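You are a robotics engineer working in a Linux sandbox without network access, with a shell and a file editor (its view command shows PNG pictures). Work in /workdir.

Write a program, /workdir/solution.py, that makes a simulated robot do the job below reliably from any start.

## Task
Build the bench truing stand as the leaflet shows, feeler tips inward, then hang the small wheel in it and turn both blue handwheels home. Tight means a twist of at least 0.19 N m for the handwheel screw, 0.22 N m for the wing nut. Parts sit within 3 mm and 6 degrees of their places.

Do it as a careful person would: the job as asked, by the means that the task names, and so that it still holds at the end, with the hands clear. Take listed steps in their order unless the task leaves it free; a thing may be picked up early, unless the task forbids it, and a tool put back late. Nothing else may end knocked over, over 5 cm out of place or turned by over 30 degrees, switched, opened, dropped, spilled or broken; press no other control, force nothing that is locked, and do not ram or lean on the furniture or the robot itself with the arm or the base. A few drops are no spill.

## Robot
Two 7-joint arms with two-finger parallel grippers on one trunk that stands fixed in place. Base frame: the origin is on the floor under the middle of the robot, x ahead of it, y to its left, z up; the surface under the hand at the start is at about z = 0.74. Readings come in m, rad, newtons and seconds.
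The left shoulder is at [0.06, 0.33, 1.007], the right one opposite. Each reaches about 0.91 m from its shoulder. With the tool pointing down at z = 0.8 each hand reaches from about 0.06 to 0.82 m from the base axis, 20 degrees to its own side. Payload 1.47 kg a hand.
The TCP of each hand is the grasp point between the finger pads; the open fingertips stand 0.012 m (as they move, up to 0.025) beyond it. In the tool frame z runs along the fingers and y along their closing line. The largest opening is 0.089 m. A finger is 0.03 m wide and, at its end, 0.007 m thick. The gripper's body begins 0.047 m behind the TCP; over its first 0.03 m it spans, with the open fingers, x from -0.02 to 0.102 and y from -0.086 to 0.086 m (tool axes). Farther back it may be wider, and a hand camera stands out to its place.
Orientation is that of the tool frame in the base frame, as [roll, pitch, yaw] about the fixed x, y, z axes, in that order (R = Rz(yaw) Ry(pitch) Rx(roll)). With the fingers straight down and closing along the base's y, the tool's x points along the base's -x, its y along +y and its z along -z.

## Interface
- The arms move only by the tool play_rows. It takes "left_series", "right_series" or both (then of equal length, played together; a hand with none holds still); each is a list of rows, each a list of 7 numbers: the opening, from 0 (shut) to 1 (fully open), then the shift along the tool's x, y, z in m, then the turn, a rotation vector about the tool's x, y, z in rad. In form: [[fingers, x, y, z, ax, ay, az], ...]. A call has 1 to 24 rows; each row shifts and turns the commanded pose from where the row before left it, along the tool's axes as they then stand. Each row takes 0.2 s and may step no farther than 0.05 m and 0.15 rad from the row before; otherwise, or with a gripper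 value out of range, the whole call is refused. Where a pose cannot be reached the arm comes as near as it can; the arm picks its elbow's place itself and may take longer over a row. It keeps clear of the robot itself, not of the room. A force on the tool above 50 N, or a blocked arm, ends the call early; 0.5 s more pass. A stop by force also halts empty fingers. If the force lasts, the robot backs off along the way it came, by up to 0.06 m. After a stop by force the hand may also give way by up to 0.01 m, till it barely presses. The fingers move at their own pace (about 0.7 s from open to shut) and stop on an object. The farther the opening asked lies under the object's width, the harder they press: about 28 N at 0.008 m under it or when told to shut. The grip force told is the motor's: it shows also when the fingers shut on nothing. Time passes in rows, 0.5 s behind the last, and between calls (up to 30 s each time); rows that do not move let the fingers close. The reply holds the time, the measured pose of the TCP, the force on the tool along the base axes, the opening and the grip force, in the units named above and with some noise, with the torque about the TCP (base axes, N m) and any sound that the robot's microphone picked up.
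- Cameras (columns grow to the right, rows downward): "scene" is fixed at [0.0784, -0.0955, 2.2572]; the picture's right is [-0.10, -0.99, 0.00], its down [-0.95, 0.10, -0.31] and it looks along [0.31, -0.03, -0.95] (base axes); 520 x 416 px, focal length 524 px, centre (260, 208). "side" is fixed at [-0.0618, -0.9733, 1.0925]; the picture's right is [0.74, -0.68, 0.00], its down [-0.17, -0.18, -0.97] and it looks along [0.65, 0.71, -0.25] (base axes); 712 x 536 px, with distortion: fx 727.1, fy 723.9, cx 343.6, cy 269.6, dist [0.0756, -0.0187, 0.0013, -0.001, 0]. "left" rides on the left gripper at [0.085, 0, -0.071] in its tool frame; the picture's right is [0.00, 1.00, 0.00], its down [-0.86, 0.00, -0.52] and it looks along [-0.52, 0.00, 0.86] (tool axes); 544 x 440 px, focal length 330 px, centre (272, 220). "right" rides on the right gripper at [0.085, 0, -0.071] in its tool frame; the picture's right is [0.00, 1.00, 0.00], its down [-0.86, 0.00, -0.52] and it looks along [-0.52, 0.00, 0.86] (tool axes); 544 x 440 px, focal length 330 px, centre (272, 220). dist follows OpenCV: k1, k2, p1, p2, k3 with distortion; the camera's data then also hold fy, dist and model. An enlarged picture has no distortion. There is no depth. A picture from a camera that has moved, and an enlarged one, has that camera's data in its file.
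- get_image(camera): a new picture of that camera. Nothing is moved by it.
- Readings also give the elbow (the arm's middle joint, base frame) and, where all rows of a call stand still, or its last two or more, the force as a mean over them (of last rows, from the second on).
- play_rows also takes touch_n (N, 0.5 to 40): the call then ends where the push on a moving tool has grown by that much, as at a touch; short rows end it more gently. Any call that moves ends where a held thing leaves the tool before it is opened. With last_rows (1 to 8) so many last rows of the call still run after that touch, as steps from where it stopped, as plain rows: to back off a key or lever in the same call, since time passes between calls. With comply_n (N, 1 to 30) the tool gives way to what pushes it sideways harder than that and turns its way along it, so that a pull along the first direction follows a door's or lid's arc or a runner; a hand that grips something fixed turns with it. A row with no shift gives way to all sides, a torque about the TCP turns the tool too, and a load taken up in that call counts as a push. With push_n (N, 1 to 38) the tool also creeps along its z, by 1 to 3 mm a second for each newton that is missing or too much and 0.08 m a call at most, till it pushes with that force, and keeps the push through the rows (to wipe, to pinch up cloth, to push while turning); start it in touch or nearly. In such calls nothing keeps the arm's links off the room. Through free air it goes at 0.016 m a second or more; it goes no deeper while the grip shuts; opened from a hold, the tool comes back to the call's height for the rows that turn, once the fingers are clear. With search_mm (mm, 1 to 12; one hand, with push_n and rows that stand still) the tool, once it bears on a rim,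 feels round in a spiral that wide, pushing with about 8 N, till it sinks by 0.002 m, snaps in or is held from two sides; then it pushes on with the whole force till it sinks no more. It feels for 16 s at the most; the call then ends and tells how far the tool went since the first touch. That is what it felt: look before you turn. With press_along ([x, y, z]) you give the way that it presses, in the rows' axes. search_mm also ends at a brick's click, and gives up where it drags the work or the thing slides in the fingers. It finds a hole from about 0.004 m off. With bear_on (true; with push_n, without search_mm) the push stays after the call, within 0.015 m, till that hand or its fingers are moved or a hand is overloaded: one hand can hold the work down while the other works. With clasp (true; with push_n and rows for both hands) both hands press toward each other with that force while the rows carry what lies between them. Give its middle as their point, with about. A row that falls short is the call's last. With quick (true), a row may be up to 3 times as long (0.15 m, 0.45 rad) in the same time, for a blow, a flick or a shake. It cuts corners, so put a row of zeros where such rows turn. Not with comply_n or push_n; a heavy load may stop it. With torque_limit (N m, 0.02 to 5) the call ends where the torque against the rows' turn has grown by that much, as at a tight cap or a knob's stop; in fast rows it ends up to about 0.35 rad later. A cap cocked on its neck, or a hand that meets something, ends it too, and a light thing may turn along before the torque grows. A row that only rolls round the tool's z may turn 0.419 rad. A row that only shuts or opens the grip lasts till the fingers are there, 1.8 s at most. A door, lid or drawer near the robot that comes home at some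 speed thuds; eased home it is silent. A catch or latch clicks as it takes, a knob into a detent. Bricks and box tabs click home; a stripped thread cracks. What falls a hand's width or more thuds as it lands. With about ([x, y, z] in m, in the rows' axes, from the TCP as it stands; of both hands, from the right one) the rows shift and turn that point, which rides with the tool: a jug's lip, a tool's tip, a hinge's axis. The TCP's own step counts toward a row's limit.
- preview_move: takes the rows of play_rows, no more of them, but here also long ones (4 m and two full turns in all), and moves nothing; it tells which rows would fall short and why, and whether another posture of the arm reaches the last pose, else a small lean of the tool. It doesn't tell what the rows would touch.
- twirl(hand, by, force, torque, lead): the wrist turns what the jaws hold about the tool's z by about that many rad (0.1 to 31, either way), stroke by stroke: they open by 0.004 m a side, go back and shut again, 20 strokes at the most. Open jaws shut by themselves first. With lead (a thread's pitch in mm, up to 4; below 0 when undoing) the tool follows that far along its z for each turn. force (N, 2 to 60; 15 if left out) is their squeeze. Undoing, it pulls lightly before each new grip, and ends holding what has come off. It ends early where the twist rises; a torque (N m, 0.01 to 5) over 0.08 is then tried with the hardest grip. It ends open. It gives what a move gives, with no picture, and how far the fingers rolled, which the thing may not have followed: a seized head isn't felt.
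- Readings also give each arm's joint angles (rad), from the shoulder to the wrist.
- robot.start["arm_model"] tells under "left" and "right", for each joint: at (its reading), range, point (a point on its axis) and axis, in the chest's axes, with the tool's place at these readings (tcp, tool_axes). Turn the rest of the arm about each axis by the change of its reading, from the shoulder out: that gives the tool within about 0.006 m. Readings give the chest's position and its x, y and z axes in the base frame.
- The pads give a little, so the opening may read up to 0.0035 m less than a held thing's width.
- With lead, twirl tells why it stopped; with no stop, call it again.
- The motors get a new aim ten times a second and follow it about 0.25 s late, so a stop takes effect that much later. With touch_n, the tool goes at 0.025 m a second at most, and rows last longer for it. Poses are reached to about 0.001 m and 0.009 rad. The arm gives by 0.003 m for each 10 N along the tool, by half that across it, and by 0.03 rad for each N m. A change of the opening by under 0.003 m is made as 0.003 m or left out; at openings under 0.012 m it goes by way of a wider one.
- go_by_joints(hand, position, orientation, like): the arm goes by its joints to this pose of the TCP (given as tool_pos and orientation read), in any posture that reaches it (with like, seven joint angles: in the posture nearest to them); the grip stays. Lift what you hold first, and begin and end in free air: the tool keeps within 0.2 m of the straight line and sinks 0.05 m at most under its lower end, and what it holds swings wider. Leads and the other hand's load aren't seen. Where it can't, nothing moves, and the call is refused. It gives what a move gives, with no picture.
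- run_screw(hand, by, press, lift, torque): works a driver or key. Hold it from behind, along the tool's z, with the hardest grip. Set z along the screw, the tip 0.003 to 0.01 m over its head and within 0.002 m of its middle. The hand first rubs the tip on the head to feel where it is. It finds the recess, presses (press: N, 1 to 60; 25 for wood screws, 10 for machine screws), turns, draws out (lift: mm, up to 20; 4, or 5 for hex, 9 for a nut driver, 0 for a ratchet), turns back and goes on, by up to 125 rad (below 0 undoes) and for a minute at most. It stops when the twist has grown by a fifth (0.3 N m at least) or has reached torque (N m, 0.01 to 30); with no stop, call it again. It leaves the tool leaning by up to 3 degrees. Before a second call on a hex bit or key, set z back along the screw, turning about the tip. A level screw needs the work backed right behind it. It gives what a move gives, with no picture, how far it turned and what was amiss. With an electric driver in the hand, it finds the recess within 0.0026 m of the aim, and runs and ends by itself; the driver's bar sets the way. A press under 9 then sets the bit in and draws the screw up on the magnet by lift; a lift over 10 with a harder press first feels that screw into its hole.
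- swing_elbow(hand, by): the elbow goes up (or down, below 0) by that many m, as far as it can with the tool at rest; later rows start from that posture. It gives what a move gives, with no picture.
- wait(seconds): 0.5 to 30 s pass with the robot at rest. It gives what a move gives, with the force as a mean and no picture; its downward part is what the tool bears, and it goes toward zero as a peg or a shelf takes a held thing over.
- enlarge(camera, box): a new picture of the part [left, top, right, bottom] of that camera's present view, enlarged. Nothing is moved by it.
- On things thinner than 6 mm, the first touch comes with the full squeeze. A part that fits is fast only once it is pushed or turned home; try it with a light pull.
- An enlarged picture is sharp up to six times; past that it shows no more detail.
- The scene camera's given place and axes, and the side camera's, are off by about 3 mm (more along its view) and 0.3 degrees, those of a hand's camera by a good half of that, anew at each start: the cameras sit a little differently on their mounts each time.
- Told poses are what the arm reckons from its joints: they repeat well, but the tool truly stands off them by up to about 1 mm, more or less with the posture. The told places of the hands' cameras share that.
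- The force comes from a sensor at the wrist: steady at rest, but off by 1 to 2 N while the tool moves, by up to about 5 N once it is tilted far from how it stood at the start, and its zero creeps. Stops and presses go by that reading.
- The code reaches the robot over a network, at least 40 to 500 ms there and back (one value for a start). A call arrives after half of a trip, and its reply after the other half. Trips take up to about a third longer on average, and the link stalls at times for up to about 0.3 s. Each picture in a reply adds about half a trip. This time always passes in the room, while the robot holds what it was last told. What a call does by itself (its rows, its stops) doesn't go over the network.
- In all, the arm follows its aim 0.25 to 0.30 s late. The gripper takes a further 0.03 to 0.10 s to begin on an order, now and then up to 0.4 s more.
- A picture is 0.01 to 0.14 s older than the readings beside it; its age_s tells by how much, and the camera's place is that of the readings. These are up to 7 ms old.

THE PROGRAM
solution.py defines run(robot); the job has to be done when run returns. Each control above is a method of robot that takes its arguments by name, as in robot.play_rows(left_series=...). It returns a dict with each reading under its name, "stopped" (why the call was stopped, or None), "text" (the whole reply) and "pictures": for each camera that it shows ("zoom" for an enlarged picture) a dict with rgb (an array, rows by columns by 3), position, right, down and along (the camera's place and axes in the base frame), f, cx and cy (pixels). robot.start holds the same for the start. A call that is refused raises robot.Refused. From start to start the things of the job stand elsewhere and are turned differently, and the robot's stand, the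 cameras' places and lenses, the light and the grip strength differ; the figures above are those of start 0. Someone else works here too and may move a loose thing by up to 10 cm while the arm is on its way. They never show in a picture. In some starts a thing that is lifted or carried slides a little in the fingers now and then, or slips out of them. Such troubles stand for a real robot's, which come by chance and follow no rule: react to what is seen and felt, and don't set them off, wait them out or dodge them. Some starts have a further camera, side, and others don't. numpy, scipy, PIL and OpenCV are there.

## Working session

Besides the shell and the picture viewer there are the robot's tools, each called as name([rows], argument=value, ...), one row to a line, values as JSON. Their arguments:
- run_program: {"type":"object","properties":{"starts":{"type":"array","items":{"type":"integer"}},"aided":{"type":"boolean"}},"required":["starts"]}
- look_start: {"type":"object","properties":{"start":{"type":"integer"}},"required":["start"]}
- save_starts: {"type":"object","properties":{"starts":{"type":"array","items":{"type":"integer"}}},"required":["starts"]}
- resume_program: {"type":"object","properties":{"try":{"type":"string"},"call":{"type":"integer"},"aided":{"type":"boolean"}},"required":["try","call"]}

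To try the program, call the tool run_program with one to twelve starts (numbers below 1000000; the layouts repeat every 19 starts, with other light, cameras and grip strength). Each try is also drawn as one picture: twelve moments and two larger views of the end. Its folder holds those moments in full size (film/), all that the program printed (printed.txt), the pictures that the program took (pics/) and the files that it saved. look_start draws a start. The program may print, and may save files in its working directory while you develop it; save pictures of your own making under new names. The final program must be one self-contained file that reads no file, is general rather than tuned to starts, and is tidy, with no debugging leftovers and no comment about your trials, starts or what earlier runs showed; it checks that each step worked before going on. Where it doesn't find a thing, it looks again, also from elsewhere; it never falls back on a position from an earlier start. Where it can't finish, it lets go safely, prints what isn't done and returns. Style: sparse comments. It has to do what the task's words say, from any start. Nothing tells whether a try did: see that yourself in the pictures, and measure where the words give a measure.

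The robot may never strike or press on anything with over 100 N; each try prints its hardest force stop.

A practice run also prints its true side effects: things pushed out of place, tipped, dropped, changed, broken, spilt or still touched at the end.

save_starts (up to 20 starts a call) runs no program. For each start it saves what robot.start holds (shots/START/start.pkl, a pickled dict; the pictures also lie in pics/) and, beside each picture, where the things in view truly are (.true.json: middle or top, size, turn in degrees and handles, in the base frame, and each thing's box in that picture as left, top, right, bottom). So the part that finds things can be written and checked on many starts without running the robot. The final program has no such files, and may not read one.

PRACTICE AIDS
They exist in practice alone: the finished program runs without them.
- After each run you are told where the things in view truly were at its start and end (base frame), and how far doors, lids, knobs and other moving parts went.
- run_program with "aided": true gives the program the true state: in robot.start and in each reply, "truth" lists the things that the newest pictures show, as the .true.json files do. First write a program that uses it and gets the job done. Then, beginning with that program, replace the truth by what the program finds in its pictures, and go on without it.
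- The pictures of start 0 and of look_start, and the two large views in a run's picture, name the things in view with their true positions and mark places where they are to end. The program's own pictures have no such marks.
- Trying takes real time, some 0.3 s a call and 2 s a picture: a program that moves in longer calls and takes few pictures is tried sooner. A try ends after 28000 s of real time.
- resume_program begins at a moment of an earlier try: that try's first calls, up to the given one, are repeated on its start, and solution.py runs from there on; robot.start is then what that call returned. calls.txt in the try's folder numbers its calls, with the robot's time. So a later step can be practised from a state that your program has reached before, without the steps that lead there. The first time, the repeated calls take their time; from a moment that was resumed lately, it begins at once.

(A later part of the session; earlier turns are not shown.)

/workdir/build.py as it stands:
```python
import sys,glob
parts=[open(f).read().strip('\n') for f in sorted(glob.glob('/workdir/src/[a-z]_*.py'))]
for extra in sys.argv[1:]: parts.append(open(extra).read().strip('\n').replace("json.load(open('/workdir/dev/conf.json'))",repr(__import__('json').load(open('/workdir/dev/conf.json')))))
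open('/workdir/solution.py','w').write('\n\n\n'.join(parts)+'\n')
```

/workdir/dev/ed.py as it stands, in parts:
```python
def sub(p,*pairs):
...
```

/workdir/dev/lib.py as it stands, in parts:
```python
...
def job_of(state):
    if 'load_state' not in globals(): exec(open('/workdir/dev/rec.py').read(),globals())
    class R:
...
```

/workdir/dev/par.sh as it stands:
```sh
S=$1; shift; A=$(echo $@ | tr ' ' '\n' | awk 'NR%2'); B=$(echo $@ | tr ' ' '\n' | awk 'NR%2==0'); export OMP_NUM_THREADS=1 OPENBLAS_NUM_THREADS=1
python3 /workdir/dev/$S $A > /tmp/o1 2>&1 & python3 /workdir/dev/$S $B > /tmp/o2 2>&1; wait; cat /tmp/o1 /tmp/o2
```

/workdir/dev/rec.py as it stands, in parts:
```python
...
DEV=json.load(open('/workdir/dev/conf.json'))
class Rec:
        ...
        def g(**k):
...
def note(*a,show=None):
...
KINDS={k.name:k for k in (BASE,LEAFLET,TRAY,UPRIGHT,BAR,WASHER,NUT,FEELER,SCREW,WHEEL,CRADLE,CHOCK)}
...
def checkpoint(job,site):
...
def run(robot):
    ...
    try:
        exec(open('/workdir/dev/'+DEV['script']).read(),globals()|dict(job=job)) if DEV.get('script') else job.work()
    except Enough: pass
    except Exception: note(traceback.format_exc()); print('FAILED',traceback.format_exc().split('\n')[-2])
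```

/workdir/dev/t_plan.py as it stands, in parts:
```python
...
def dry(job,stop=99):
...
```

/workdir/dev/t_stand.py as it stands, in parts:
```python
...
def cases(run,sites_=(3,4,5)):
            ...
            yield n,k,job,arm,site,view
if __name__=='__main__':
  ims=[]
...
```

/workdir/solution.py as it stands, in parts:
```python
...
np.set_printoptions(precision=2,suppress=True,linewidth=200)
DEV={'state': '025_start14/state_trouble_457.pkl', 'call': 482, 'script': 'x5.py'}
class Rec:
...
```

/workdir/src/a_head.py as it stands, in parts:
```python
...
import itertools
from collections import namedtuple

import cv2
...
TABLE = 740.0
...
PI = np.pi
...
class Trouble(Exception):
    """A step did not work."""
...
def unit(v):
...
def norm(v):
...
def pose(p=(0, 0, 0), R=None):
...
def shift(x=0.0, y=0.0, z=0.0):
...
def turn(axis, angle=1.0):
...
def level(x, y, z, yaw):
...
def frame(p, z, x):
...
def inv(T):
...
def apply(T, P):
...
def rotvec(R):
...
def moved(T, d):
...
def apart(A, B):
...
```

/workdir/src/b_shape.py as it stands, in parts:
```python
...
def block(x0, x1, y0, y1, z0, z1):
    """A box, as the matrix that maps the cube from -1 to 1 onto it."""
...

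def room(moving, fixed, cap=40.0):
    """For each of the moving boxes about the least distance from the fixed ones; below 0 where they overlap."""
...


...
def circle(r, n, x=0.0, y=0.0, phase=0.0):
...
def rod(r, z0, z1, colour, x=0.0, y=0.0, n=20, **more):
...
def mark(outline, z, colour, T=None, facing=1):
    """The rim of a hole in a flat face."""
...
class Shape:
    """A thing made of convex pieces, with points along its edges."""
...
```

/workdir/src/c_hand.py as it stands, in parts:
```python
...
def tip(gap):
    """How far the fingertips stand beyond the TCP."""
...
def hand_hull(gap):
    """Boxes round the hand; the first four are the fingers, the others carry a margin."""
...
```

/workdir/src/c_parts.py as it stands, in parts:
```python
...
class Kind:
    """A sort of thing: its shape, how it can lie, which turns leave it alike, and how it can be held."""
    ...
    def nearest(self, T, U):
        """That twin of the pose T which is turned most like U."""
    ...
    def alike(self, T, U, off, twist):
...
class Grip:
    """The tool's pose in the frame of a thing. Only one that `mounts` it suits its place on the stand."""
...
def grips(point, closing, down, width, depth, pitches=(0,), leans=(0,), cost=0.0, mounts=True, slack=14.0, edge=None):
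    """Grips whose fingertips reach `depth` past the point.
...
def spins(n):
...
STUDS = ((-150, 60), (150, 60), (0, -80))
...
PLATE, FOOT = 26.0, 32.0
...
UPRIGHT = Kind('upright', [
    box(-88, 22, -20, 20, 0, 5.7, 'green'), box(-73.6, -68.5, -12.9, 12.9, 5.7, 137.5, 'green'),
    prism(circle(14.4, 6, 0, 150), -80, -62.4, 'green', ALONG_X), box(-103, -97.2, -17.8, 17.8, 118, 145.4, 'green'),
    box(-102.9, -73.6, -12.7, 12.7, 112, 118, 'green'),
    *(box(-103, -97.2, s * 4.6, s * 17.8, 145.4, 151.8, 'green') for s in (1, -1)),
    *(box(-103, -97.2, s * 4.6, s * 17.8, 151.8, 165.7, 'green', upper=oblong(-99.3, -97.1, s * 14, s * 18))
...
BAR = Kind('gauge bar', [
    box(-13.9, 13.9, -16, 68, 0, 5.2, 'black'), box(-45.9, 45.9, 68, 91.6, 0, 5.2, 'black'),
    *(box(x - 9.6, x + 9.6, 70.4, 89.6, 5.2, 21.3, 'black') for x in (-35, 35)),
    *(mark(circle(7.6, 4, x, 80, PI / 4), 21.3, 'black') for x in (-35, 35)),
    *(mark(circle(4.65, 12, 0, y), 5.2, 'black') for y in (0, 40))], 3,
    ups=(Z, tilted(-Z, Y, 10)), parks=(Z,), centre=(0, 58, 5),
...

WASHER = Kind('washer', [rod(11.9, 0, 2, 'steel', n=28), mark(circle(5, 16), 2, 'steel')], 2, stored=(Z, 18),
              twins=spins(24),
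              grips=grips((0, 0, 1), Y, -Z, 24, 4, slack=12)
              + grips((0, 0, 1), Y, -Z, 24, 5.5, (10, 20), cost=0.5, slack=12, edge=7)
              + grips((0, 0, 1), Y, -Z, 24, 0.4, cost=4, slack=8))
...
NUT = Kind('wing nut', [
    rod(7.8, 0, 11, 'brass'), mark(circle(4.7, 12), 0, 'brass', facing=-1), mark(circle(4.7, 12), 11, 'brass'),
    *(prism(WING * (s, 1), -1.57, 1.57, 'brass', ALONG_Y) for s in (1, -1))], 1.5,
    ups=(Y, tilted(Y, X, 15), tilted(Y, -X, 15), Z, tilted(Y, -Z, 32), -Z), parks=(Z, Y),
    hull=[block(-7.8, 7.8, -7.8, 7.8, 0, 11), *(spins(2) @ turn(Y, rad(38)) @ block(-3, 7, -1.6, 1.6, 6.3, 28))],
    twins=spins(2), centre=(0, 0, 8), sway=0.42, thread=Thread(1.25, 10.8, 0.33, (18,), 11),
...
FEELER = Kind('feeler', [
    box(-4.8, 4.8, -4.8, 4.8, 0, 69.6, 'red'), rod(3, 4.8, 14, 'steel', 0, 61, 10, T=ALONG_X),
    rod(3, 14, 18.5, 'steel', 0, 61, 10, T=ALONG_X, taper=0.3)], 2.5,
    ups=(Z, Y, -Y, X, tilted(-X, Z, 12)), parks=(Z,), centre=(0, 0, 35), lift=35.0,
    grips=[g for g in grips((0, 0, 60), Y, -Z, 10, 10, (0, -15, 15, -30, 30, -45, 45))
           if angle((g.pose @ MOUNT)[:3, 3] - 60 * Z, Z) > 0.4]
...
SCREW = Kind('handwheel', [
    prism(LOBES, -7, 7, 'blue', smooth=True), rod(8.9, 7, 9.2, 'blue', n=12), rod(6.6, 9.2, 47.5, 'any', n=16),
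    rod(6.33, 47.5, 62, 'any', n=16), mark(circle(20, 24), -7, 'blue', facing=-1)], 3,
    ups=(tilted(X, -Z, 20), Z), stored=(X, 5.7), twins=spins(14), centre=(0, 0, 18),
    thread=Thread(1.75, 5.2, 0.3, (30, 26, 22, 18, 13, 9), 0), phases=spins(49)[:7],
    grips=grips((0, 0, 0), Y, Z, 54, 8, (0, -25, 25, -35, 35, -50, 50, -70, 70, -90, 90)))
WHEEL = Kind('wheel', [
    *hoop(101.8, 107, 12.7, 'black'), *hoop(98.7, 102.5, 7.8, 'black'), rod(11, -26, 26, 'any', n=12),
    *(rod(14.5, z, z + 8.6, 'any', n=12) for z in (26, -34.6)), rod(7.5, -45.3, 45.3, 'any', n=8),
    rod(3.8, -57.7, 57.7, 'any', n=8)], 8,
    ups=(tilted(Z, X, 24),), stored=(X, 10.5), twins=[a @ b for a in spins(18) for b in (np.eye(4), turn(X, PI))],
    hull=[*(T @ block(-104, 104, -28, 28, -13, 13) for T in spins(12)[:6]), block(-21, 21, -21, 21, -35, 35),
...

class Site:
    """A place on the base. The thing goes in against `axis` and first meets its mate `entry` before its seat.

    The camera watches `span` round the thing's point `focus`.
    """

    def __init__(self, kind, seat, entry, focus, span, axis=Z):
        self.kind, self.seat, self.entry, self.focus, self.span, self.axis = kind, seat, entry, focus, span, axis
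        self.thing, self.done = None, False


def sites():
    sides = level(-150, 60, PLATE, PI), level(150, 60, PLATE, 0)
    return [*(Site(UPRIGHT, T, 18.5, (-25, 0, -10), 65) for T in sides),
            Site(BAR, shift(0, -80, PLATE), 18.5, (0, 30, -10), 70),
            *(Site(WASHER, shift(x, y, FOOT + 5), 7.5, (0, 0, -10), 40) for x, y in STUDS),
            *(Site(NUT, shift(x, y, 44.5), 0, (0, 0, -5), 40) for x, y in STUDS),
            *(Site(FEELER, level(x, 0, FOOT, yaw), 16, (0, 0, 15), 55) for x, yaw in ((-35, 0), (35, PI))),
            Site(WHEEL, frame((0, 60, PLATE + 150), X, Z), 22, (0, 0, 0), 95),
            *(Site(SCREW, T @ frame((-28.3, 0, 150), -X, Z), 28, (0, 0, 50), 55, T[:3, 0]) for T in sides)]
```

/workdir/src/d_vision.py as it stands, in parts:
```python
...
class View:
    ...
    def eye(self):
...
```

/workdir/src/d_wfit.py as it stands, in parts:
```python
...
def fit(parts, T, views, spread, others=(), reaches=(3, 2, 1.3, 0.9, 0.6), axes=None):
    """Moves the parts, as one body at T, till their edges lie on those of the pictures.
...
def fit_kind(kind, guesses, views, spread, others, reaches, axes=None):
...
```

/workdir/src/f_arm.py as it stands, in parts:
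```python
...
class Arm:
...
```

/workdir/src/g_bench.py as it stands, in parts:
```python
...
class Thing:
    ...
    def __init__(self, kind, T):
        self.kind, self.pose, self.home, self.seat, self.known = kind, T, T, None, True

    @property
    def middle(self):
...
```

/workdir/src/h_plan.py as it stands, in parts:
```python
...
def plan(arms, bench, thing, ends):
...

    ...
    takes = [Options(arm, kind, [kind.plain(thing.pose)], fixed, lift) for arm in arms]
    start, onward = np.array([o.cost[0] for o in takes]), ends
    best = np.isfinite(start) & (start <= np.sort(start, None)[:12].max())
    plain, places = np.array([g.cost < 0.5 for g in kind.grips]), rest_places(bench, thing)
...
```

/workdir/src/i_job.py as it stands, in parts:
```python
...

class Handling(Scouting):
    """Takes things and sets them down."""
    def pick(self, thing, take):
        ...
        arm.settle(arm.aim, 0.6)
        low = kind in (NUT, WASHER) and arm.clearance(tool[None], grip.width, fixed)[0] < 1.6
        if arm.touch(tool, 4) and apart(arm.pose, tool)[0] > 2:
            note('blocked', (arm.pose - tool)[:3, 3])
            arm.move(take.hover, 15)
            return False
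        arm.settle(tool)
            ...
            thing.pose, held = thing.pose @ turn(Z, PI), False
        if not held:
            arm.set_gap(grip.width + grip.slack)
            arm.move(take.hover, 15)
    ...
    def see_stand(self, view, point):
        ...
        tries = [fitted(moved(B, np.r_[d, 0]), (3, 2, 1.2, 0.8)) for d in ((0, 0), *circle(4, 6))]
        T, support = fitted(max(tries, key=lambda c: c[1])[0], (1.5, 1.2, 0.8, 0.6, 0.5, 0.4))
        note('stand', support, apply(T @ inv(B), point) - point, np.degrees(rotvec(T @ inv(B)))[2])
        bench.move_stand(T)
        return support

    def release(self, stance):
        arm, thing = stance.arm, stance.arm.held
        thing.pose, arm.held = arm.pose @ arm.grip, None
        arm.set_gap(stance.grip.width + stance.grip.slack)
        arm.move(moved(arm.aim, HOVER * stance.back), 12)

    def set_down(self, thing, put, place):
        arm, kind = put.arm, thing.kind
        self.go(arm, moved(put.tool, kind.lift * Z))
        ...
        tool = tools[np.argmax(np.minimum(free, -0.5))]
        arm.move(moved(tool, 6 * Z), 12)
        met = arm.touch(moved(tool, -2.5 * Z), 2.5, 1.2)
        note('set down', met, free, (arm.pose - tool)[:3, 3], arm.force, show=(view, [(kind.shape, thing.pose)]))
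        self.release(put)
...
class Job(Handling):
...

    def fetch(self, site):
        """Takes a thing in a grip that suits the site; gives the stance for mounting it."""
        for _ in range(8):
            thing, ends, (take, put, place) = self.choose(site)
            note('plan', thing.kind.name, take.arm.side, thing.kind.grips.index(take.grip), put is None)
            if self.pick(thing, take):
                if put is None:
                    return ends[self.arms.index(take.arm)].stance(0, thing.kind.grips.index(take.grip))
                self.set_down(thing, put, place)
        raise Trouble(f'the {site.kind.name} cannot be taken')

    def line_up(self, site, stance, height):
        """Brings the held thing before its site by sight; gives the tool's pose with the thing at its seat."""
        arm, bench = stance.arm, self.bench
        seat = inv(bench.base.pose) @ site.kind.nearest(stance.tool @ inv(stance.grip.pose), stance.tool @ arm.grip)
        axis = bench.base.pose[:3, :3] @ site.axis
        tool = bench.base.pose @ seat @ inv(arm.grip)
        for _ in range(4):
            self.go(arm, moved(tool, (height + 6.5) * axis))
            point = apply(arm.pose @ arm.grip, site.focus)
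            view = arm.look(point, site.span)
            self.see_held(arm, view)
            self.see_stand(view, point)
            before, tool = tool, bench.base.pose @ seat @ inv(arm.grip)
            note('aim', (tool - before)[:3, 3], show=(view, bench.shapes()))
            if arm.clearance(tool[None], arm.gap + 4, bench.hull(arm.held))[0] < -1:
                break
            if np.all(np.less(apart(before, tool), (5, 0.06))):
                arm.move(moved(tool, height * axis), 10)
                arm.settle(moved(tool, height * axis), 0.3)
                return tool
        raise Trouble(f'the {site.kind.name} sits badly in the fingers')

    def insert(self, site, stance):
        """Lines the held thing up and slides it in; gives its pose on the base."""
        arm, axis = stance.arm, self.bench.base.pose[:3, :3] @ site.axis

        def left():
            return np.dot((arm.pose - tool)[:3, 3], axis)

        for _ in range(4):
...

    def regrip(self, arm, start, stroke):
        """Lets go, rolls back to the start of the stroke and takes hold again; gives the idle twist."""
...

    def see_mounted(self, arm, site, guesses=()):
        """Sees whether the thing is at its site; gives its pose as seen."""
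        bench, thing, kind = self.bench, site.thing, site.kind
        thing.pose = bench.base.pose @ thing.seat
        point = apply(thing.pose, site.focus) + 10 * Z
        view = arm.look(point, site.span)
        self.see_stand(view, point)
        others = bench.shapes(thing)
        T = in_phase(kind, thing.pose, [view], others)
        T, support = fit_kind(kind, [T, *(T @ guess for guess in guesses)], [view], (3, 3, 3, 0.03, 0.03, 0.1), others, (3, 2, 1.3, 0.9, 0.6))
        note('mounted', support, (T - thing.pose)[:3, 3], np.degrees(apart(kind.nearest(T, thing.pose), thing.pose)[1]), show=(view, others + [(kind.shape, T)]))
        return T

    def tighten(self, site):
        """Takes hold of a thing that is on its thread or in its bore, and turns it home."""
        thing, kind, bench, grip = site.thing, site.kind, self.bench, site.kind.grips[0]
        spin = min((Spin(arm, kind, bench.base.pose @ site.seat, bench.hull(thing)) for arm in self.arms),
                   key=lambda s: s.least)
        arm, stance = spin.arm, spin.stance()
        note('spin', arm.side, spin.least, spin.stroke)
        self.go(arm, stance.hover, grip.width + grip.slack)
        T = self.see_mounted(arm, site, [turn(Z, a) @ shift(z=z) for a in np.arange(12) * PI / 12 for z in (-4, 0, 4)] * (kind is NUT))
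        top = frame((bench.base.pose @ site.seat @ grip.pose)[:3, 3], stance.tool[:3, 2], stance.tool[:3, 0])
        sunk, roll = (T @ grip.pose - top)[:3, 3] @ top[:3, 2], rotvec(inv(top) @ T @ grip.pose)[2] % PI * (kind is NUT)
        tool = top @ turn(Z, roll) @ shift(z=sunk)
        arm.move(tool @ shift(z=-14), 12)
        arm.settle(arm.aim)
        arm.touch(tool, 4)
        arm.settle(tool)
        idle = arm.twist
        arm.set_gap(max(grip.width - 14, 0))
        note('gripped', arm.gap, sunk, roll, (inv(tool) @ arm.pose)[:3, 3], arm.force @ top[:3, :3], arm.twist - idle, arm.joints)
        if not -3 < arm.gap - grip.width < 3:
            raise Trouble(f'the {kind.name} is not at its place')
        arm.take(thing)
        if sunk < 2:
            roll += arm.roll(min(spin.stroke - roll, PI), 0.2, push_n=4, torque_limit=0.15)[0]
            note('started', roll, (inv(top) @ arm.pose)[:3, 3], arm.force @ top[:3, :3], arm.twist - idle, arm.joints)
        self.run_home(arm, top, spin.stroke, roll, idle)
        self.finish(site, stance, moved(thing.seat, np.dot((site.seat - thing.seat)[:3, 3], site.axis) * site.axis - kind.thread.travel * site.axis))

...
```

```bash
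cd /workdir && python3 - <<'EOF'
exec(open('/workdir/dev/ed.py').read())
s=open('src/i_job.py').read()
a=s.index("    def release("); b=s.index("    def set_down(")
s=s[:a]+'''    def release(self, stance):
        arm = stance.arm
        if arm.held:
            arm.held.pose, arm.held = arm.pose @ arm.grip, None
        arm.set_gap(stance.grip.width + stance.grip.slack)
        arm.play(arm.line(moved(arm.aim, HOVER * stance.back), 12))

'''+s[b:]
s=s.replace('''        arm.move(moved(tool, 6 * Z), 12)
        met = arm.touch(moved(tool, -2.5 * Z), 2.5, 1.2)
''','''        if kind.stored and kind.alike(place, thing.home, 3, 0.1):
            arm.settle(moved(tool, kind.lift * Z))
            if arm.touch(moved(tool, 4 * Z), 2.5, 3):
                arm.feel(-Z, 4, 4)
        else:
            arm.move(moved(tool, 7 * Z), 12)
        met = arm.touch(moved(arm.aim, ((tool - arm.aim)[2, 3] - 2.5) * Z), 2.5, 1.2)
''')
a=s.index("    def fetch(")
s=s[:a]+'''    def fetch(self, site):
        """Takes a thing in a grip that suits the site; gives the stance for mounting it."""
        for _ in range(10):
            thing, ends, (take, put, place) = self.choose(site)
            note('plan', thing.kind.name, take.arm.side, thing.kind.grips.index(take.grip), put is None)
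            if self.pick(thing, take):
                if put is None:
                    return ends[self.arms.index(take.arm)].stance(0, thing.kind.grips.index(take.grip))
                self.set_down(thing, put, place)
        raise Trouble(f'the {site.kind.name} cannot be taken')

    def line_up(self, site, arm, seat, height):
        """Brings the held thing before its site by sight; gives the tool's pose with the thing at its seat."""
        bench = self.bench
        for _ in range(5):
            before = bench.base.pose @ seat @ inv(arm.grip)
            axis = bench.base.pose[:3, :3] @ site.axis
            self.go(arm, moved(before, (height + 6.5) * axis))
            point = apply(arm.pose @ arm.grip, site.focus)
            view = arm.look(point, site.span)
            self.see_held(arm, view)
            if self.see_stand(view, point) < STAND_SEEN:
                self.review(ROUNDS[0][1:5])
            tool = bench.base.pose @ seat @ inv(arm.grip)
            note('aim', (tool - before)[:3, 3], show=(view, bench.shapes()))
            if arm.clearance(tool[None], arm.gap + 4, bench.hull(arm.held))[0] < -1.5:
                break
            if not arm.parked and np.all(np.less(apart(before, tool), (5, 0.06))):
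                arm.move(moved(tool, height * axis), 10)
                arm.settle(moved(tool, height * axis), 0.3)
                return tool
        raise Trouble(f'the {site.kind.name} cannot be lined up with its place')

    def insert(self, site, arm, seat):
        """Lines the held thing up and slides it in as far as it goes."""
        def left():
            return np.dot((arm.pose - tool)[:3, 3], axis)

        def push():
            arm.touch(moved(arm.aim, -(left() + site.beyond) * axis), 3, 1.5)

        for _ in range(3):
            tool = self.line_up(site, arm, seat, site.entry + 2.5)
            axis = self.bench.base.pose[:3, :3] @ site.axis
            push()
            note('in', left(), (arm.pose - tool)[:3, 3], arm.force)
            if left() > site.entry - 4:
                arm.feel(-axis, 5, 4)
                note('felt', left(), (arm.pose - tool)[:3, 3], arm.force)
            if 2.5 < left() < site.entry - 4:
                arm.wiggle(-axis, (tool @ arm.grip)[:3, 3], 0.04)
                push()
                note('wiggled', left(), (arm.pose - tool)[:3, 3], arm.force)
            if left() < 4.5:
                return
            arm.move(moved(arm.aim, (site.entry + 6 - left()) * axis), 5)
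        raise Trouble(f'the {site.kind.name} does not go in')

    def start_nut(self, site, arm, seat):
        """Sets the held nut on its stud and gives it a first half turn; gives the tool's pose at the stud's top."""
        for attempt in range(5):
            tool = self.line_up(site, arm, seat, 3.5)
            arm.touch(moved(tool, -5 * Z), 2.5, 1.0)
            if attempt and (tool - arm.pose)[2, 3] < 1.2:
                arm.feel(-Z, 4)
            arm.roll(PI, 0.2, push_n=4, torque_limit=0.15)
            note('started', (arm.pose - tool)[:3, 3], arm.force, arm.twist)
            if (tool - arm.pose)[2, 3] > 1.0 and arm.twist < 0.1 and arm.holds_back(Z):
                return tool
            arm.roll(-(rotvec(inv(tool) @ arm.aim)[2] + 1) % (2 * PI) - 2 * PI + 1)
            arm.move(moved(arm.aim, 9 * Z), 2)
        raise Trouble('the wing nut does not take the thread')

'''+s[s.index("    def regrip("):s.index("    def see_mounted(")]+'''    def see_mounted(self, arm, site, guesses=()):
        """Gives the pose in which the site's thing is seen, or None if it is not at its seat."""
        bench, thing, kind, seat = self.bench, site.thing, site.kind, site.thing.seat
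        thing.pose, thing.seat, thing.known = bench.base.pose @ seat, None, True
        point = apply(thing.pose, site.focus) + 10 * Z
        view = arm.look(point, site.span)
        self.see_stand(view, point)
        thing.pose, thing.seat, others = bench.base.pose @ seat, seat, bench.shapes(thing)
        T = in_phase(kind, thing.pose, [view], others)
        T, support = fit_kind(kind, [T, *(T @ guess for guess in guesses)], [view], (3, 3, 3, 0.03, 0.03, 0.1),
                              others, (3, 2, 1.3, 0.9, 0.6))
        aside = norm(np.cross(apply(T, kind.shape.middle) - thing.middle, unit(thing.middle - view.eye)))
        note('mounted', support, aside, (T - thing.pose)[:3, 3], np.degrees(apart(kind.nearest(T, thing.pose), thing.pose)[1]), show=(view, others + [(kind.shape, T)]))
        return T if support > site.seen and aside < site.play else None

    def lose(self, site):
        site.thing.seat, site.thing.known, site.thing = None, False, None
        raise Trouble(f'the {site.kind.name} is not at its place')

    def tamp(self, stance, tool):
        """Presses a washer that has caught on its stud down with the fingertips."""
        arm = stance.arm
        arm.move(moved(tool, 18 * Z), 10, 13)
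        arm.settle(arm.aim)
        arm.touch(moved(tool, -1.5 * Z), 4, 1.5)
        note('tamped', (arm.pose - tool)[:3, 3], arm.force)
        arm.move(moved(tool, 18 * Z), 10)
        self.release(stance)

    def tighten(self, site):
        """Takes hold of a thing that is on its thread or in its bore, and turns it home."""
        thing, kind, bench, grip = site.thing, site.kind, self.bench, site.kind.grips[0]
        spin = min((Spin(arm, kind, bench.base.pose @ site.seat, bench.hull(thing)) for arm in self.arms),
                   key=lambda s: s.least)
        if not np.isfinite(spin.least):
            raise Trouble(f'no hand has room to turn the {kind.name}')
        arm, stance = spin.arm, spin.stance()
        note('spin', arm.side, spin.least, spin.stroke)
        self.go(arm, stance.hover, grip.width + grip.slack)
        guesses = [turn(Z, a) @ shift(z=z) for a in np.arange(12) * PI / 12 for z in (-5, 0, 5)] if kind is NUT else ()
        T = self.see_mounted(arm, site, guesses)
        if T is None:
            self.lose(site)
        top = frame((bench.base.pose @ site.seat @ grip.pose)[:3, 3], stance.tool[:3, 2], stance.tool[:3, 0])
        sunk = np.clip((T @ grip.pose - top)[:3, 3] @ top[:3, 2], -5, kind.thread.travel)
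        roll = rotvec(inv(top) @ T @ grip.pose)[2] % PI * (kind is NUT)
        tool = top @ turn(Z, roll) @ shift(z=sunk)
        arm.move(tool @ shift(z=-14), 12)
        arm.settle(arm.aim)
        arm.touch(tool, 4)
        arm.settle(tool)
        idle = arm.twist
        arm.set_gap(max(grip.width - 14, 0))
        note('gripped', arm.gap, sunk, roll, (inv(tool) @ arm.pose)[:3, 3], arm.force @ top[:3, :3], arm.twist - idle, arm.joints)
        if not -3 < arm.gap - grip.width < 3:
            raise Trouble(f'the {kind.name} is not between the fingers')
        arm.take(thing)
        if sunk < 2:
            roll += arm.roll(min(spin.stroke - roll, PI), 0.2, push_n=4, torque_limit=0.15)[0]
            note('started', roll, (inv(top) @ arm.pose)[:3, 3], arm.force @ top[:3, :3], arm.twist - idle, arm.joints)
        self.run_home(arm, top, spin.stroke, roll, idle)
        self.leave_tight(site, stance)

    def leave_tight(self, site, stance):
        held = inv(self.bench.base.pose) @ stance.arm.pose @ stance.arm.grip
        self.release(stance)
        site.thing.seat = frame(site.seat[:3, 3] - site.kind.thread.travel * site.axis, site.seat[:3, 2], held[:3, 0])
        self.bench.move_stand(self.bench.base.pose)
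        site.done = True

    def mount(self, site):
        stance, bench, kind = self.fetch(site), self.bench, site.kind
        arm, thing = stance.arm, stance.arm.held
        seat = kind.nearest(inv(bench.base.pose) @ stance.tool @ inv(stance.grip.pose),
                            inv(bench.base.pose) @ stance.tool @ arm.grip)
        try:
            if kind is NUT:
                top = self.start_nut(site, arm, seat)
                site.thing, thing.seat = thing, moved(seat, -6 * Z)
                self.run_home(arm, top, PI, PI)
                return self.leave_tight(site, stance)
            self.insert(site, arm, seat)
        except Slipped:
            if norm((thing.pose - bench.base.pose @ seat)[:3, 3]) > site.entry + 12:
                raise
        tool = arm.pose
        self.release(stance)
        site.thing, thing.seat = thing, moved(seat, -site.drop * Z)
        if kind.thread:
            return self.tighten(site)
        T = self.see_mounted(arm, site)
        if T is None and kind is WASHER:
            self.tamp(stance, pose((bench.base.pose @ seat @ inv(arm.grip))[:3, 3], tool[:3, :3]))
            T = self.see_mounted(arm, site)
        if T is None:
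            self.lose(site)
        if kind is WASHER:
            sight = unit(T[:3, 3] - (arm.pose @ arm.mount)[:3, 3])
            off = (T - thing.pose)[:3, 3] - sight * (T - thing.pose)[2, 3] / sight[2]
            thing.seat = moved(thing.seat, np.clip(off, -0.8, 0.8) @ bench.base.pose[:3, :3])
        site.done = True

    def recover(self):
        """Empties the hands after a step has gone wrong."""
        for arm in self.arms:
            arm.aim = arm.pose
            if arm.held and arm.held.seat is None:
                self.put_aside(arm)
            elif arm.held or arm.gap < 10:
                arm.held = None
                arm.set_gap(arm.gap + 11)

    def work(self):
        if not self.bench.things:
            self.take_stock()
        for site in self.sites:
            if not site.done:
                checkpoint(self, site)
            for attempt in itertools.count(1):
                if site.done:
                    break
                try:
                    self.recover()
                    (self.tighten if site.thing else self.mount)(site)
                except Trouble as trouble:
                    note('TROUBLE', trouble)
                    checkpoint(self, 'trouble')
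                    if attempt == 6:
                        raise

    def withdraw(self):
        """Ends with empty hands, clear of the work."""
        for arm in sorted(self.arms, key=lambda a: a.parked):
            with suppress(Trouble):
                self.recover()
            with suppress(Trouble):
                if arm.held:
                    arm.touch(moved(arm.aim, (TABLE - arm.aim[2, 3]) * Z), 3, 5)
                    self.release(Stance(arm, Grip(arm.grip, arm.gap, 0, 0, False, 12), arm.aim, Z))
            with suppress(Trouble):
                self.park(arm)


def run(robot):
    job = Job(robot)
    try:
        job.work()
    except Trouble as trouble:
        print(f'Stopped: {trouble}.')
    finally:
        job.withdraw()
    undone = Counter(site.kind.name for site in job.sites if not site.done)
    print('Not done: ' + ', '.join(f'{n} x {name}' for name, n in undone.items()) if undone else
          'The stand is built, the wheel hangs in it and both handwheels are home.')
'''
open('src/i_job.py','w').write(s)
sub('a_head.py',('from collections import namedtuple\n','from collections import Counter, namedtuple\nfrom contextlib import suppress\n'))
sub('i_job.py',("class Handling(Scouting):","STAND_SEEN = 0.2\n\n\nclass Handling(Scouting):"),
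("""        T, support = fitted(max(tries, key=lambda c: c[1])[0], (1.5, 1.2, 0.8, 0.6, 0.5, 0.4))
""","""        T, support = fitted(max(tries, key=lambda c: c[1] + 0.04 * (c is tries[0]))[0], (1.5, 1.2, 0.8, 0.6, 0.5, 0.4))
"""),("        bench.move_stand(T)\n        return support","        if support > STAND_SEEN:\n            bench.move_stand(T)\n        return support"),
("""        if not held:
            arm.set_gap(""","""        thing.missed = [] if held else thing.missed + [(grip.width, grip.depth)]
        if not held:
            arm.set_gap("""),
("""            note('blocked', (arm.pose - tool)[:3, 3])
""","""            note('blocked', (arm.pose - tool)[:3, 3])
            thing.missed.append((grip.width, grip.depth))
"""))
sub('g_bench.py',("kind, T, T, None, True\n","kind, T, T, None, True\n        self.missed = []\n"))
sub('h_plan.py',("    start, onward = np.array([o.cost[0] for o in takes]), ends\n","    missed = [thing.missed.count((g.width, g.depth)) for g in kind.grips]\n    start, onward = np.array([o.cost[0] for o in takes]) + 3 * np.square(missed), ends\n"))
s=open('src/c_parts.py').read()
s=s[:s.index('class Site:')]+'''class Site:
    """A place on the base. The thing goes in against `axis` and first meets its mate `entry` before its seat.

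    It is pushed up to `beyond` past the seat, and falls by `drop` when it is let go. The camera watches `span` round
    the thing's point `focus`; once mounted, the share `seen` of its outline has to show within `play` of the seat.
    """

    def __init__(self, kind, seat, entry, focus, span, axis=Z, beyond=3.5, drop=0.0, seen=0.3, play=4.0):
        self.kind, self.seat, self.entry, self.focus, self.span, self.axis = kind, seat, entry, focus, span, axis
        self.beyond, self.drop, self.seen, self.play = beyond, drop, seen, play
        self.thing, self.done = None, False


def sites():
    """In the leaflet's order."""
    sides = level(-150, 60, PLATE, PI), level(150, 60, PLATE, 0)
    return [*(Site(UPRIGHT, T, 20, (-25, 0, -10), 65, seen=0.12) for T in sides),
            Site(BAR, shift(0, -80, PLATE), 20, (0, 30, -10), 70),
            *(Site(WASHER, shift(x, y, FOOT + 5), 9, (0, 0, -10), 40, beyond=1.5, drop=5, seen=0.4, play=2.5)
              for x, y in STUDS),
            *(Site(NUT, shift(x, y, 44.5), 0, (0, 0, -5), 40, drop=3, play=7) for x, y in STUDS),
            *(Site(FEELER, level(x, 0, FOOT, yaw), 16, (0, 0, 15), 55) for x, yaw in ((-35, 0), (35, PI))),
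            Site(WHEEL, frame((0, 60, PLATE + 150), X, Z), 22, (0, 0, 0), 95),
            *(Site(SCREW, T @ frame((-28.3, 0, 150), -X, Z), 28, (0, 0, 50), 55, T[:3, 0], 1.5, play=7) for T in sides)]
'''
open('src/c_parts.py','w').write(s)
sub('/workdir/dev/rec.py',("if DEV.get('script') else job.work()\n","if DEV.get('script') else job.work()\n        if not DEV.get('script'): job.withdraw()\n"),
("    except Exception: note(traceback.format_exc()); print('FAILED',traceback.format_exc().split('\\n')[-2])","    except Exception:\n        note(traceback.format_exc()); print('FAILED',traceback.format_exc().split('\\n')[-2]); job.withdraw()"))
EOF
cat > /tmp/t.py <<'EOF'
exec(open('/workdir/dev/t_stand.py').read().split("if __name__")[0])
ims=[]
for rn in ('025_start14','025_start15','025_start19','025_start31'):
    for n,k,job,arm,site,view in cases(rn,range(14)):
        out=[]; globals()['note']=lambda *a,**k: out.append(' '.join('%.2f'%x if isinstance(x,float) else str(np.round(x,1)) if isinstance(x,np.ndarray) else x for x in a))
        job.see_held(arm,view); job.see_stand(view,apply(arm.held.pose,site.focus)); print(rn[-2:],k,re.sub(' +',' ','; '.join(out)))
EOF
python3 /tmp/t.py
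```

```text
14 0 held 0.43 0.43 [-0.3 -0.2 0.1] [ 0.3 -0.2 -0.2]; stand 0.68 [ 0.3 -0.2 0.3] 0.16
14 1 held 0.46 0.47 [-0.2 -0.8 -0.1] [-0.2 -0.3 -0.2]; stand 0.62 [ 1.3 -1.2 0. ] -0.19
14 2 held 0.61 0.67 [ 0.3 -1.2 -0.4] [-0.2 0.5 0.3]; stand 0.54 [0.1 0.6 0.2] 0.02
14 3 held 0.40 0.43 [-1.9 -1.1 -0. ] [ 0. -0. -0.]; stand 0.45 [ 1.2 -2.4 0.1] -0.55
14 4 held 0.52 0.67 [-3. -1.1 1.5] [0.3 2. 0. ]; stand 0.50 [-3.6 0.4 0.4] -0.18
14 5 held 0.58 0.58 [-0.7 -1. -0. ] [-0. 0. -0.]; stand 0.68 [-0.4 -0. 1. ] 0.40
14 6 held 0.14 0.13 [-0.2 -0.9 -0. ] [ 0. 0. -0.8]; stand 0.50 [ 0.8 -0.8 0. ] -0.09
14 7 held 0.28 0.25 [-0.2 0. -0. ] [ 0. -0.1 -0. ]; stand 0.56 [ 0.2 -0.2 -0.9] -0.20
14 8 held 0.23 0.32 [-1.2 -0.2 -0. ] [ 0. -0. -0.2]; stand 0.75 [-0.3 -0.6 -0.1] 0.58
14 9 held 0.54 0.54 [-0.7 -0.6 -0. ] [-0. 0.2 0.2]; stand 0.64 [-0.3 -0.4 1.3] -0.20
14 10 held 0.52 0.52 [-0.5 -0.1 -0. ] [-0.1 0.1 0. ]; stand 0.58 [ 0.2 0. -0.1] -0.10
14 11 held 0.68 0.68 [-0.8 0.2 -0.1] [-0.1 0. -0.1]; stand 0.51 [-0.3 -0.5 -0.6] -0.35
14 12 held 0.54 0.50 [ 0.4 -0.1 0.1] [ 0.1 -0.2 -0.2]; stand 0.58 [ 0.3 0. -0.4] 0.10
14 13 held 0.40 0.66 [ 0.6 -0.1 -0.4] [-0. -0. -0.2]; stand 0.55 [ 0.6 0.2 -0.7] -0.16
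15 0 held 0.34 0.35 [ 0.8 -0.1 -0. ] [-0.3 -0.1 0.3]; stand 0.58 [ 0.2 -2.5 0.1] 0.01
15 1 held 0.45 0.45 [-0.3 0. 0.1] [-0.3 0.1 -0.2]; stand 0.61 [2.4 4.2 0.3] 0.21
15 2 held 0.77 0.77 [ 0.5 -0.2 -0.2] [ 0.2 -0.3 -0.1]; stand 0.49 [1.2 0.4 0.2] 0.17
15 3 held 0.48 0.57 [-0.1 -0.1 0. ] [0. 0.1 0. ]; stand 0.59 [-0.5 -3.9 -0.8] -0.42
15 4 held 0.53 0.64 [-2.4 -0.1 -0.2] [0.1 3.7 0. ]; stand 0.56 [ 0.7 1.7 -1. ] -0.15
15 5 held 0.57 0.58 [-0.7 -0.1 0. ] [0. 0.2 0. ]; stand 0.50 [ 1.8 0.2 -0.5] 0.54
19 0 held 0.26 0.30 [0.8 0.1 0.1] [ 0. -0.2 0.1]; stand 0.58 [ 0.6 -0.6 0.4] 0.06
19 1 held 0.28 0.27 [-0. -0. 0.] [ 0.4 -0.2 0.2]; stand 0.47 [-2.1 0.8 -0.4] -0.22
19 2 held 0.70 0.70 [-0.2 0.2 0.1] [0. 0. 0.]; stand 0.55 [ 1.2 -0.9 -0.2] -0.17
19 3 held 0.54 0.60 [-0.8 0.1 0.1] [-0. 0.2 -0. ]; stand 0.45 [ 0.3 -0.2 -0.8] -0.57
19 4 held 0.58 0.60 [-0.6 0.1 0. ] [-0. 0. -0.]; stand 0.48 [ 0.7 0.4 -0.7] -0.21
19 5 held 0.51 0.57 [0.4 0.1 0.1] [-0. 0.2 -0. ]; stand 0.68 [-0.9 -0.1 -1.1] 0.29
19 6 held 0.21 0.21 [-0.4 -0. -0. ] [ 0. -0. -0.]; stand 0.50 [ 0.9 -0.7 -1.1] 0.47
31 0 held 0.39 0.39 [-0.6 0.2 0. ] [0.1 0.4 0.1]; stand 0.56 [ 0.5 -0.9 0.5] 0.05
31 1 held 0.51 0.51 [-0.1 -0.4 0.1] [-0.4 0.3 -0. ]; stand 0.67 [-1.2 1.3 -0.1] -0.05
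31 2 held 0.71 0.71 [ 0.4 -0.6 -0.1] [ 0. -0.2 0.1]; stand 0.54 [ 0.2 -0.2 0.1] 0.01
31 3 held 0.54 0.53 [-0.6 -0.5 0. ] [ 0.1 0.2 -0. ]; stand 0.60 [-0.1 -1.5 -0.2] 0.07
31 4 held 0.52 0.59 [-0.4 -0.5 0. ] [0. 0.1 0. ]; stand 0.59 [-1. 0.7 -0.6] -0.15
31 5 held 0.36 0.56 [-1.5 -0.4 -0.1] [0.3 3.2 0. ]; stand 0.51 [-0.9 -0.2 -0.3] -0.08
31 6 held 0.33 0.35 [-0.5 0.3 -0. ] [-0. -0.1 0.3]; stand 0.46 [ 1.8 -0. 0. ] 0.10
31 7 held 0.31 0.33 [ 0. -0.3 -0. ] [-0. -0.1 -0.3]; stand 0.51 [-3.1 -0.2 -0.1] -0.08
31 8 held 0.29 0.25 [-0.1 -0.2 -0. ] [-0. 0. -0.3]; stand 0.68 [ 0.1 -0.7 0.4] -0.04
31 9 held 0.33 0.55 [ 0.5 -0.3 4.4] [-0.1 -1.2 0.6]; stand 0.77 [-0.3 0.1 0.1] -0.16
31 10 held 0.60 0.60 [-0.8 -0.4 -0.1] [-0. 0.2 0.3]; stand 0.66 [ 0.9 0.6 -0. ] 0.09
31 11 held 0.62 0.68 [-0.9 0.1 -0.1] [-0.1 0. -0.2]; stand 0.60 [ 0.5 0.7 -0.5] -0.18
```

```bash
cd /workdir && cat > /tmp/t.py <<'EOF'
exec(open('/workdir/dev/t_stand.py').read().split("if __name__")[0])
C=[c for rn in ('025_start14','025_start15','025_start19','025_start31') for c in cases(rn,(3,4,5))]
def model(r,b,h,bh,t=2.0):
    P=[rod(r,b,t-b,'steel',n=28)]
    if b: P+=[rod(r,t-b,t,'steel',n=28,taper=1-b/r),rod(r-b,0,b,'steel',n=28,taper=r/(r-b))]
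    return Shape(P+[mark(circle(h,16),t-bh,'steel')] ,2)
for r,z0,z1,h in [(11.9,0,2,5),(11.9,.4,1.8,5),(11.9,.6,1.8,4.8),(11.8,.6,1.8,4.8),(12,.6,1.7,4.8),(11.9,.9,1.9,4.8),(11.9,.6,1.8,4.6),(11.7,.6,1.8,4.8)]:
    sh=Shape([rod(r,z0,z1,'steel',n=28),mark(circle(h,16),z1,'steel')],2); o=[]
    for n,k,job,arm,site,view in C:
        pads=view.tool@shift(z=tip(arm.gap)-6); T0=view.tool@arm.grip; re_=(3,2,1.2,.8,.5,.4)
        T1,s1=fit([(sh,np.eye(4))],T0,[view],(1.5,.5,.2,.006,.006,.015),(),re_,pads)
        T,s2=fit([(sh,np.eye(4))],T1,[view],(3,.5,3,.03,.1,.03),(),re_,pads); ch=inv(pads)@T@inv(T0)@pads
        o.append([s1,s2,ch[0,3],ch[2,3],np.degrees(rotvec(ch))[1]])
    o=np.array(o); print(r,z0,z1,h,o.mean(0),o.std(0),o[:,4].round())
EOF
python3 /tmp/t.py
```

```text
11.9 0 2 5 [ 0.51  0.6  -2.21  1.13  1.89] [0.07 0.05 0.8  0.57 1.09] [ 2.  2. -0.  2.  3.  0.  3.  1.  1.  4.  2.  3.]
11.9 0.4 1.8 5 [ 0.58  0.61 -2.01  0.98  1.04] [0.04 0.04 0.64 0.68 1.05] [ 1.  1. -0.  1.  2.  1.  2. -0.  1.  4.  1.  1.]
11.9 0.6 1.8 4.8 [ 0.59  0.62 -1.85  0.9   0.73] [0.04 0.04 0.68 0.72 1.05] [ 0.  1. -1.  0.  1.  1.  1. -0.  1.  3.  0.  1.]
11.8 0.6 1.8 4.8 [ 0.61  0.63 -1.57  0.61  0.48] [0.05 0.04 0.59 0.69 0.94] [-0.  0. -1.  0.  1.  0.  1. -0.  0.  3.  0.  0.]
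12 0.6 1.7 4.8 [ 0.59  0.62 -2.11  1.09  0.96] [0.05 0.04 0.7  0.77 0.95] [ 0.  1. -1.  1.  2.  1.  2.  0.  1.  3.  1.  1.]
11.9 0.9 1.9 4.8 [ 0.6   0.63 -1.81  1.    0.57] [0.06 0.04 0.48 0.69 0.89] [ 0.  0. -0.  0.  1.  0.  1. -0.  0.  3.  0.  0.]
11.9 0.6 1.8 4.6 [ 0.59  0.62 -1.89  1.    0.46] [0.04 0.04 0.68 0.64 1.31] [ 0.  0. -2.  1.  1. -1.  1. -0.  1.  4.  0.  1.]
11.7 0.6 1.8 4.8 [ 0.61  0.63 -1.28  0.37 -0.04] [0.05 0.05 0.65 0.66 1.12] [-0. -0. -1. -0.  1. -0.  1. -2. -0.  3. -0. -1.]
```

```bash
cd /workdir && python3 - <<'EOF'
exec(open('/workdir/dev/ed.py').read())
sub('c_parts.py',("""WASHER = Kind('washer', [rod(11.9, 0, 2, 'steel', n=28), mark(circle(5, 16), 2, 'steel')], 2, stored=(Z, 18),
              twins=spins(24),
""","""WASHER = Kind('washer', [rod(11.75, 0.6, 1.8, 'steel', n=28), rod(11, 0, 0.6, 'steel', n=8, drawn=False),
                         mark(circle(4.8, 16), 1.8, 'steel')], 2,
              stored=(Z, 18), twins=spins(24), hull=[block(-12, 12, -12, 12, 0, 2)],
"""))
sub('i_job.py',("        low = kind in (NUT, WASHER) and arm.clearance(tool[None], grip.width, fixed)[0] < 1.6\n",
"        low = 0 < bottom(tool @ hand_hull(grip.width)) - apply(thing.pose, kind.shape.corners)[:, 2].min() < 1.8\n"),
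("        if low:\n","        if low and kind is not BAR:\n"),
("STAND_SEEN = 0.2\n","STAND_SEEN = 0.25\n"),
("            if norm((thing.pose - bench.base.pose @ seat)[:3, 3]) > site.entry + 12:","            if site.thing or norm((thing.pose - bench.base.pose @ seat)[:3, 3]) > site.entry + 12:"))
sub('b_shape.py',("def room(moving","def bottom(boxes):\n    return np.min(boxes[:, 2, 3] - np.abs(boxes[:, 2, :3]).sum(1))\n\n\ndef room(moving"))
EOF
cat > dev/t_plan2.py <<'EOF'
exec(open('/workdir/dev/t_plan.py').read().split("if __name__")[0])
for rn in sys.argv[1:]:
    job=job_of(rn+'/state_0_*'); th,back=pickle.load(open('/workdir/dev/stock2/%s.pkl'%rn,'rb')); job.bench.things=[Thing(KINDS[n],T) for n,T in th]; job.bench.back=back
    print(rn[9:],' '.join(dry(job)),flush=True)
EOF
bash dev/par.sh t_stock2.py $(cd runs; ls -d 025*); bash dev/par.sh t_plan2.py $(cd runs; ls -d 025*); echo '{}' > dev/conf.json; python3 build.py dev/rec.py
```

```text
025_start14 19s base yaw -89 OFF 
025_start16 20s base yaw -85 OFF 
025_start18 39s base yaw -90 OFF 
025_start25 24s base yaw 80 OFF 
025_start15 16s base yaw -91 OFF 
025_start17 24s base yaw -90 OFF 
025_start19 20s base yaw -86 OFF 
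025_start31 19s base yaw -90 OFF 
14 up:L1(0) up:R4(0) ga:R0(1) wa:R1(1) wa:R1(1) wa:R0(1) wi:R49L3R0(4) wi:R21R29L0(4) wi:R3L0(3) fe:R4(6) fe:R0L4(6) wh:L3(0) ha:L14(0)s1 ha:L19(0)s1
16 up:L3(0) up:R4(0) ga:R0(1) wa:R4(1) wa:R2(1) wa:R0(1) wi:R64L3R0(4) wi:R29L0(4) wi:R50L3L0(3) fe:R4(6) fe:R4(8) wh:L3(0) ha:L15(0)s1 ha:L19(0)s1
18 up:L1(0) up:R4(0) ga:R0(1) wa:R1(2) wa:R0(1) wa:R0(1) wi:R3R0(4) wi:R3L0(4) wi:R3L0(3) fe:L5(7) fe:R0L4(6) wh:L3(0) ha:R20(0)s1 ha:L19(0)s2
25 up:R4(0) up:L3(0) ga:R0(2) wa:R2(1) wa:R4(2) wa:R0(1) wi:R29L0(4) wi:R50L3R0(5) wi:R3R0(3) fe:L4(6) fe:R4(6) wh:L3(0) ha:L19(0)s2 ha:L19(0)s0
15 up:L3(0) up:R4(0) ga:R0(1) wa:R2L2(1) wa:R2(1) wa:R0(1) wi:R3L0(5) wi:R66R3L0(4) wi:R21R3L0(3) fe:R4(6) fe:R4(8) wh:L3(0) ha:L15(0)s1 ha:R15(0)s1
17 up:L1(0) up:R4(0) ga:R0(1) wa:L4(2) wa:R2(1) wa:R1(1) wi:R20L3L0(5) wi:R3L0(4) wi:R3R0(3) fe:L5(7) fe:R0L4(6) wh:L3(0) ha:L15(0)s1 ha:L19(0)s2
19 up:L3(0) up:R4(0) ga:R0(1) wa:R2(1) wa:R4(1) wa:R1(1) wi:R29R0(4) wi:R28R0(5) wi:R3L0(3) fe:R4(6) fe:R4(7) wh:L3(1) ha:L15(0)s2 ha:R19(0)s1
31 up:L3(0) up:R4(0) ga:R0(1) wa:R5(4) wa:R2(1) wa:R0(1) wi:R56L3L0(5) wi:R28R0(5) wi:R3R0(3) fe:R4(6) fe:R4(8) wh:L3(0) ha:L19(0)s1 ha:R14(0)s1
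```

```bash
cd /workdir; ls; wc -l src/* solution.py; cat dev/conf.json; ls runs | tail -5
```

```text
__pycache__
build.py
dev
lg
mm
mont.py
motion.py
pics
runs
shots
show_truth.py
solution.py
src
start0
   103 src/a_head.py
   147 src/b_shape.py
    32 src/c_hand.py
   198 src/c_parts.py
   164 src/d_vision.py
   167 src/d_wfit.py
    93 src/e_chain.py
   276 src/f_arm.py
   190 src/g_bench.py
   138 src/h_plan.py
   578 src/i_job.py
  2181 solution.py
  4267 total
{}
025_start19
025_start25
025_start31
026_start15
027_start14
```

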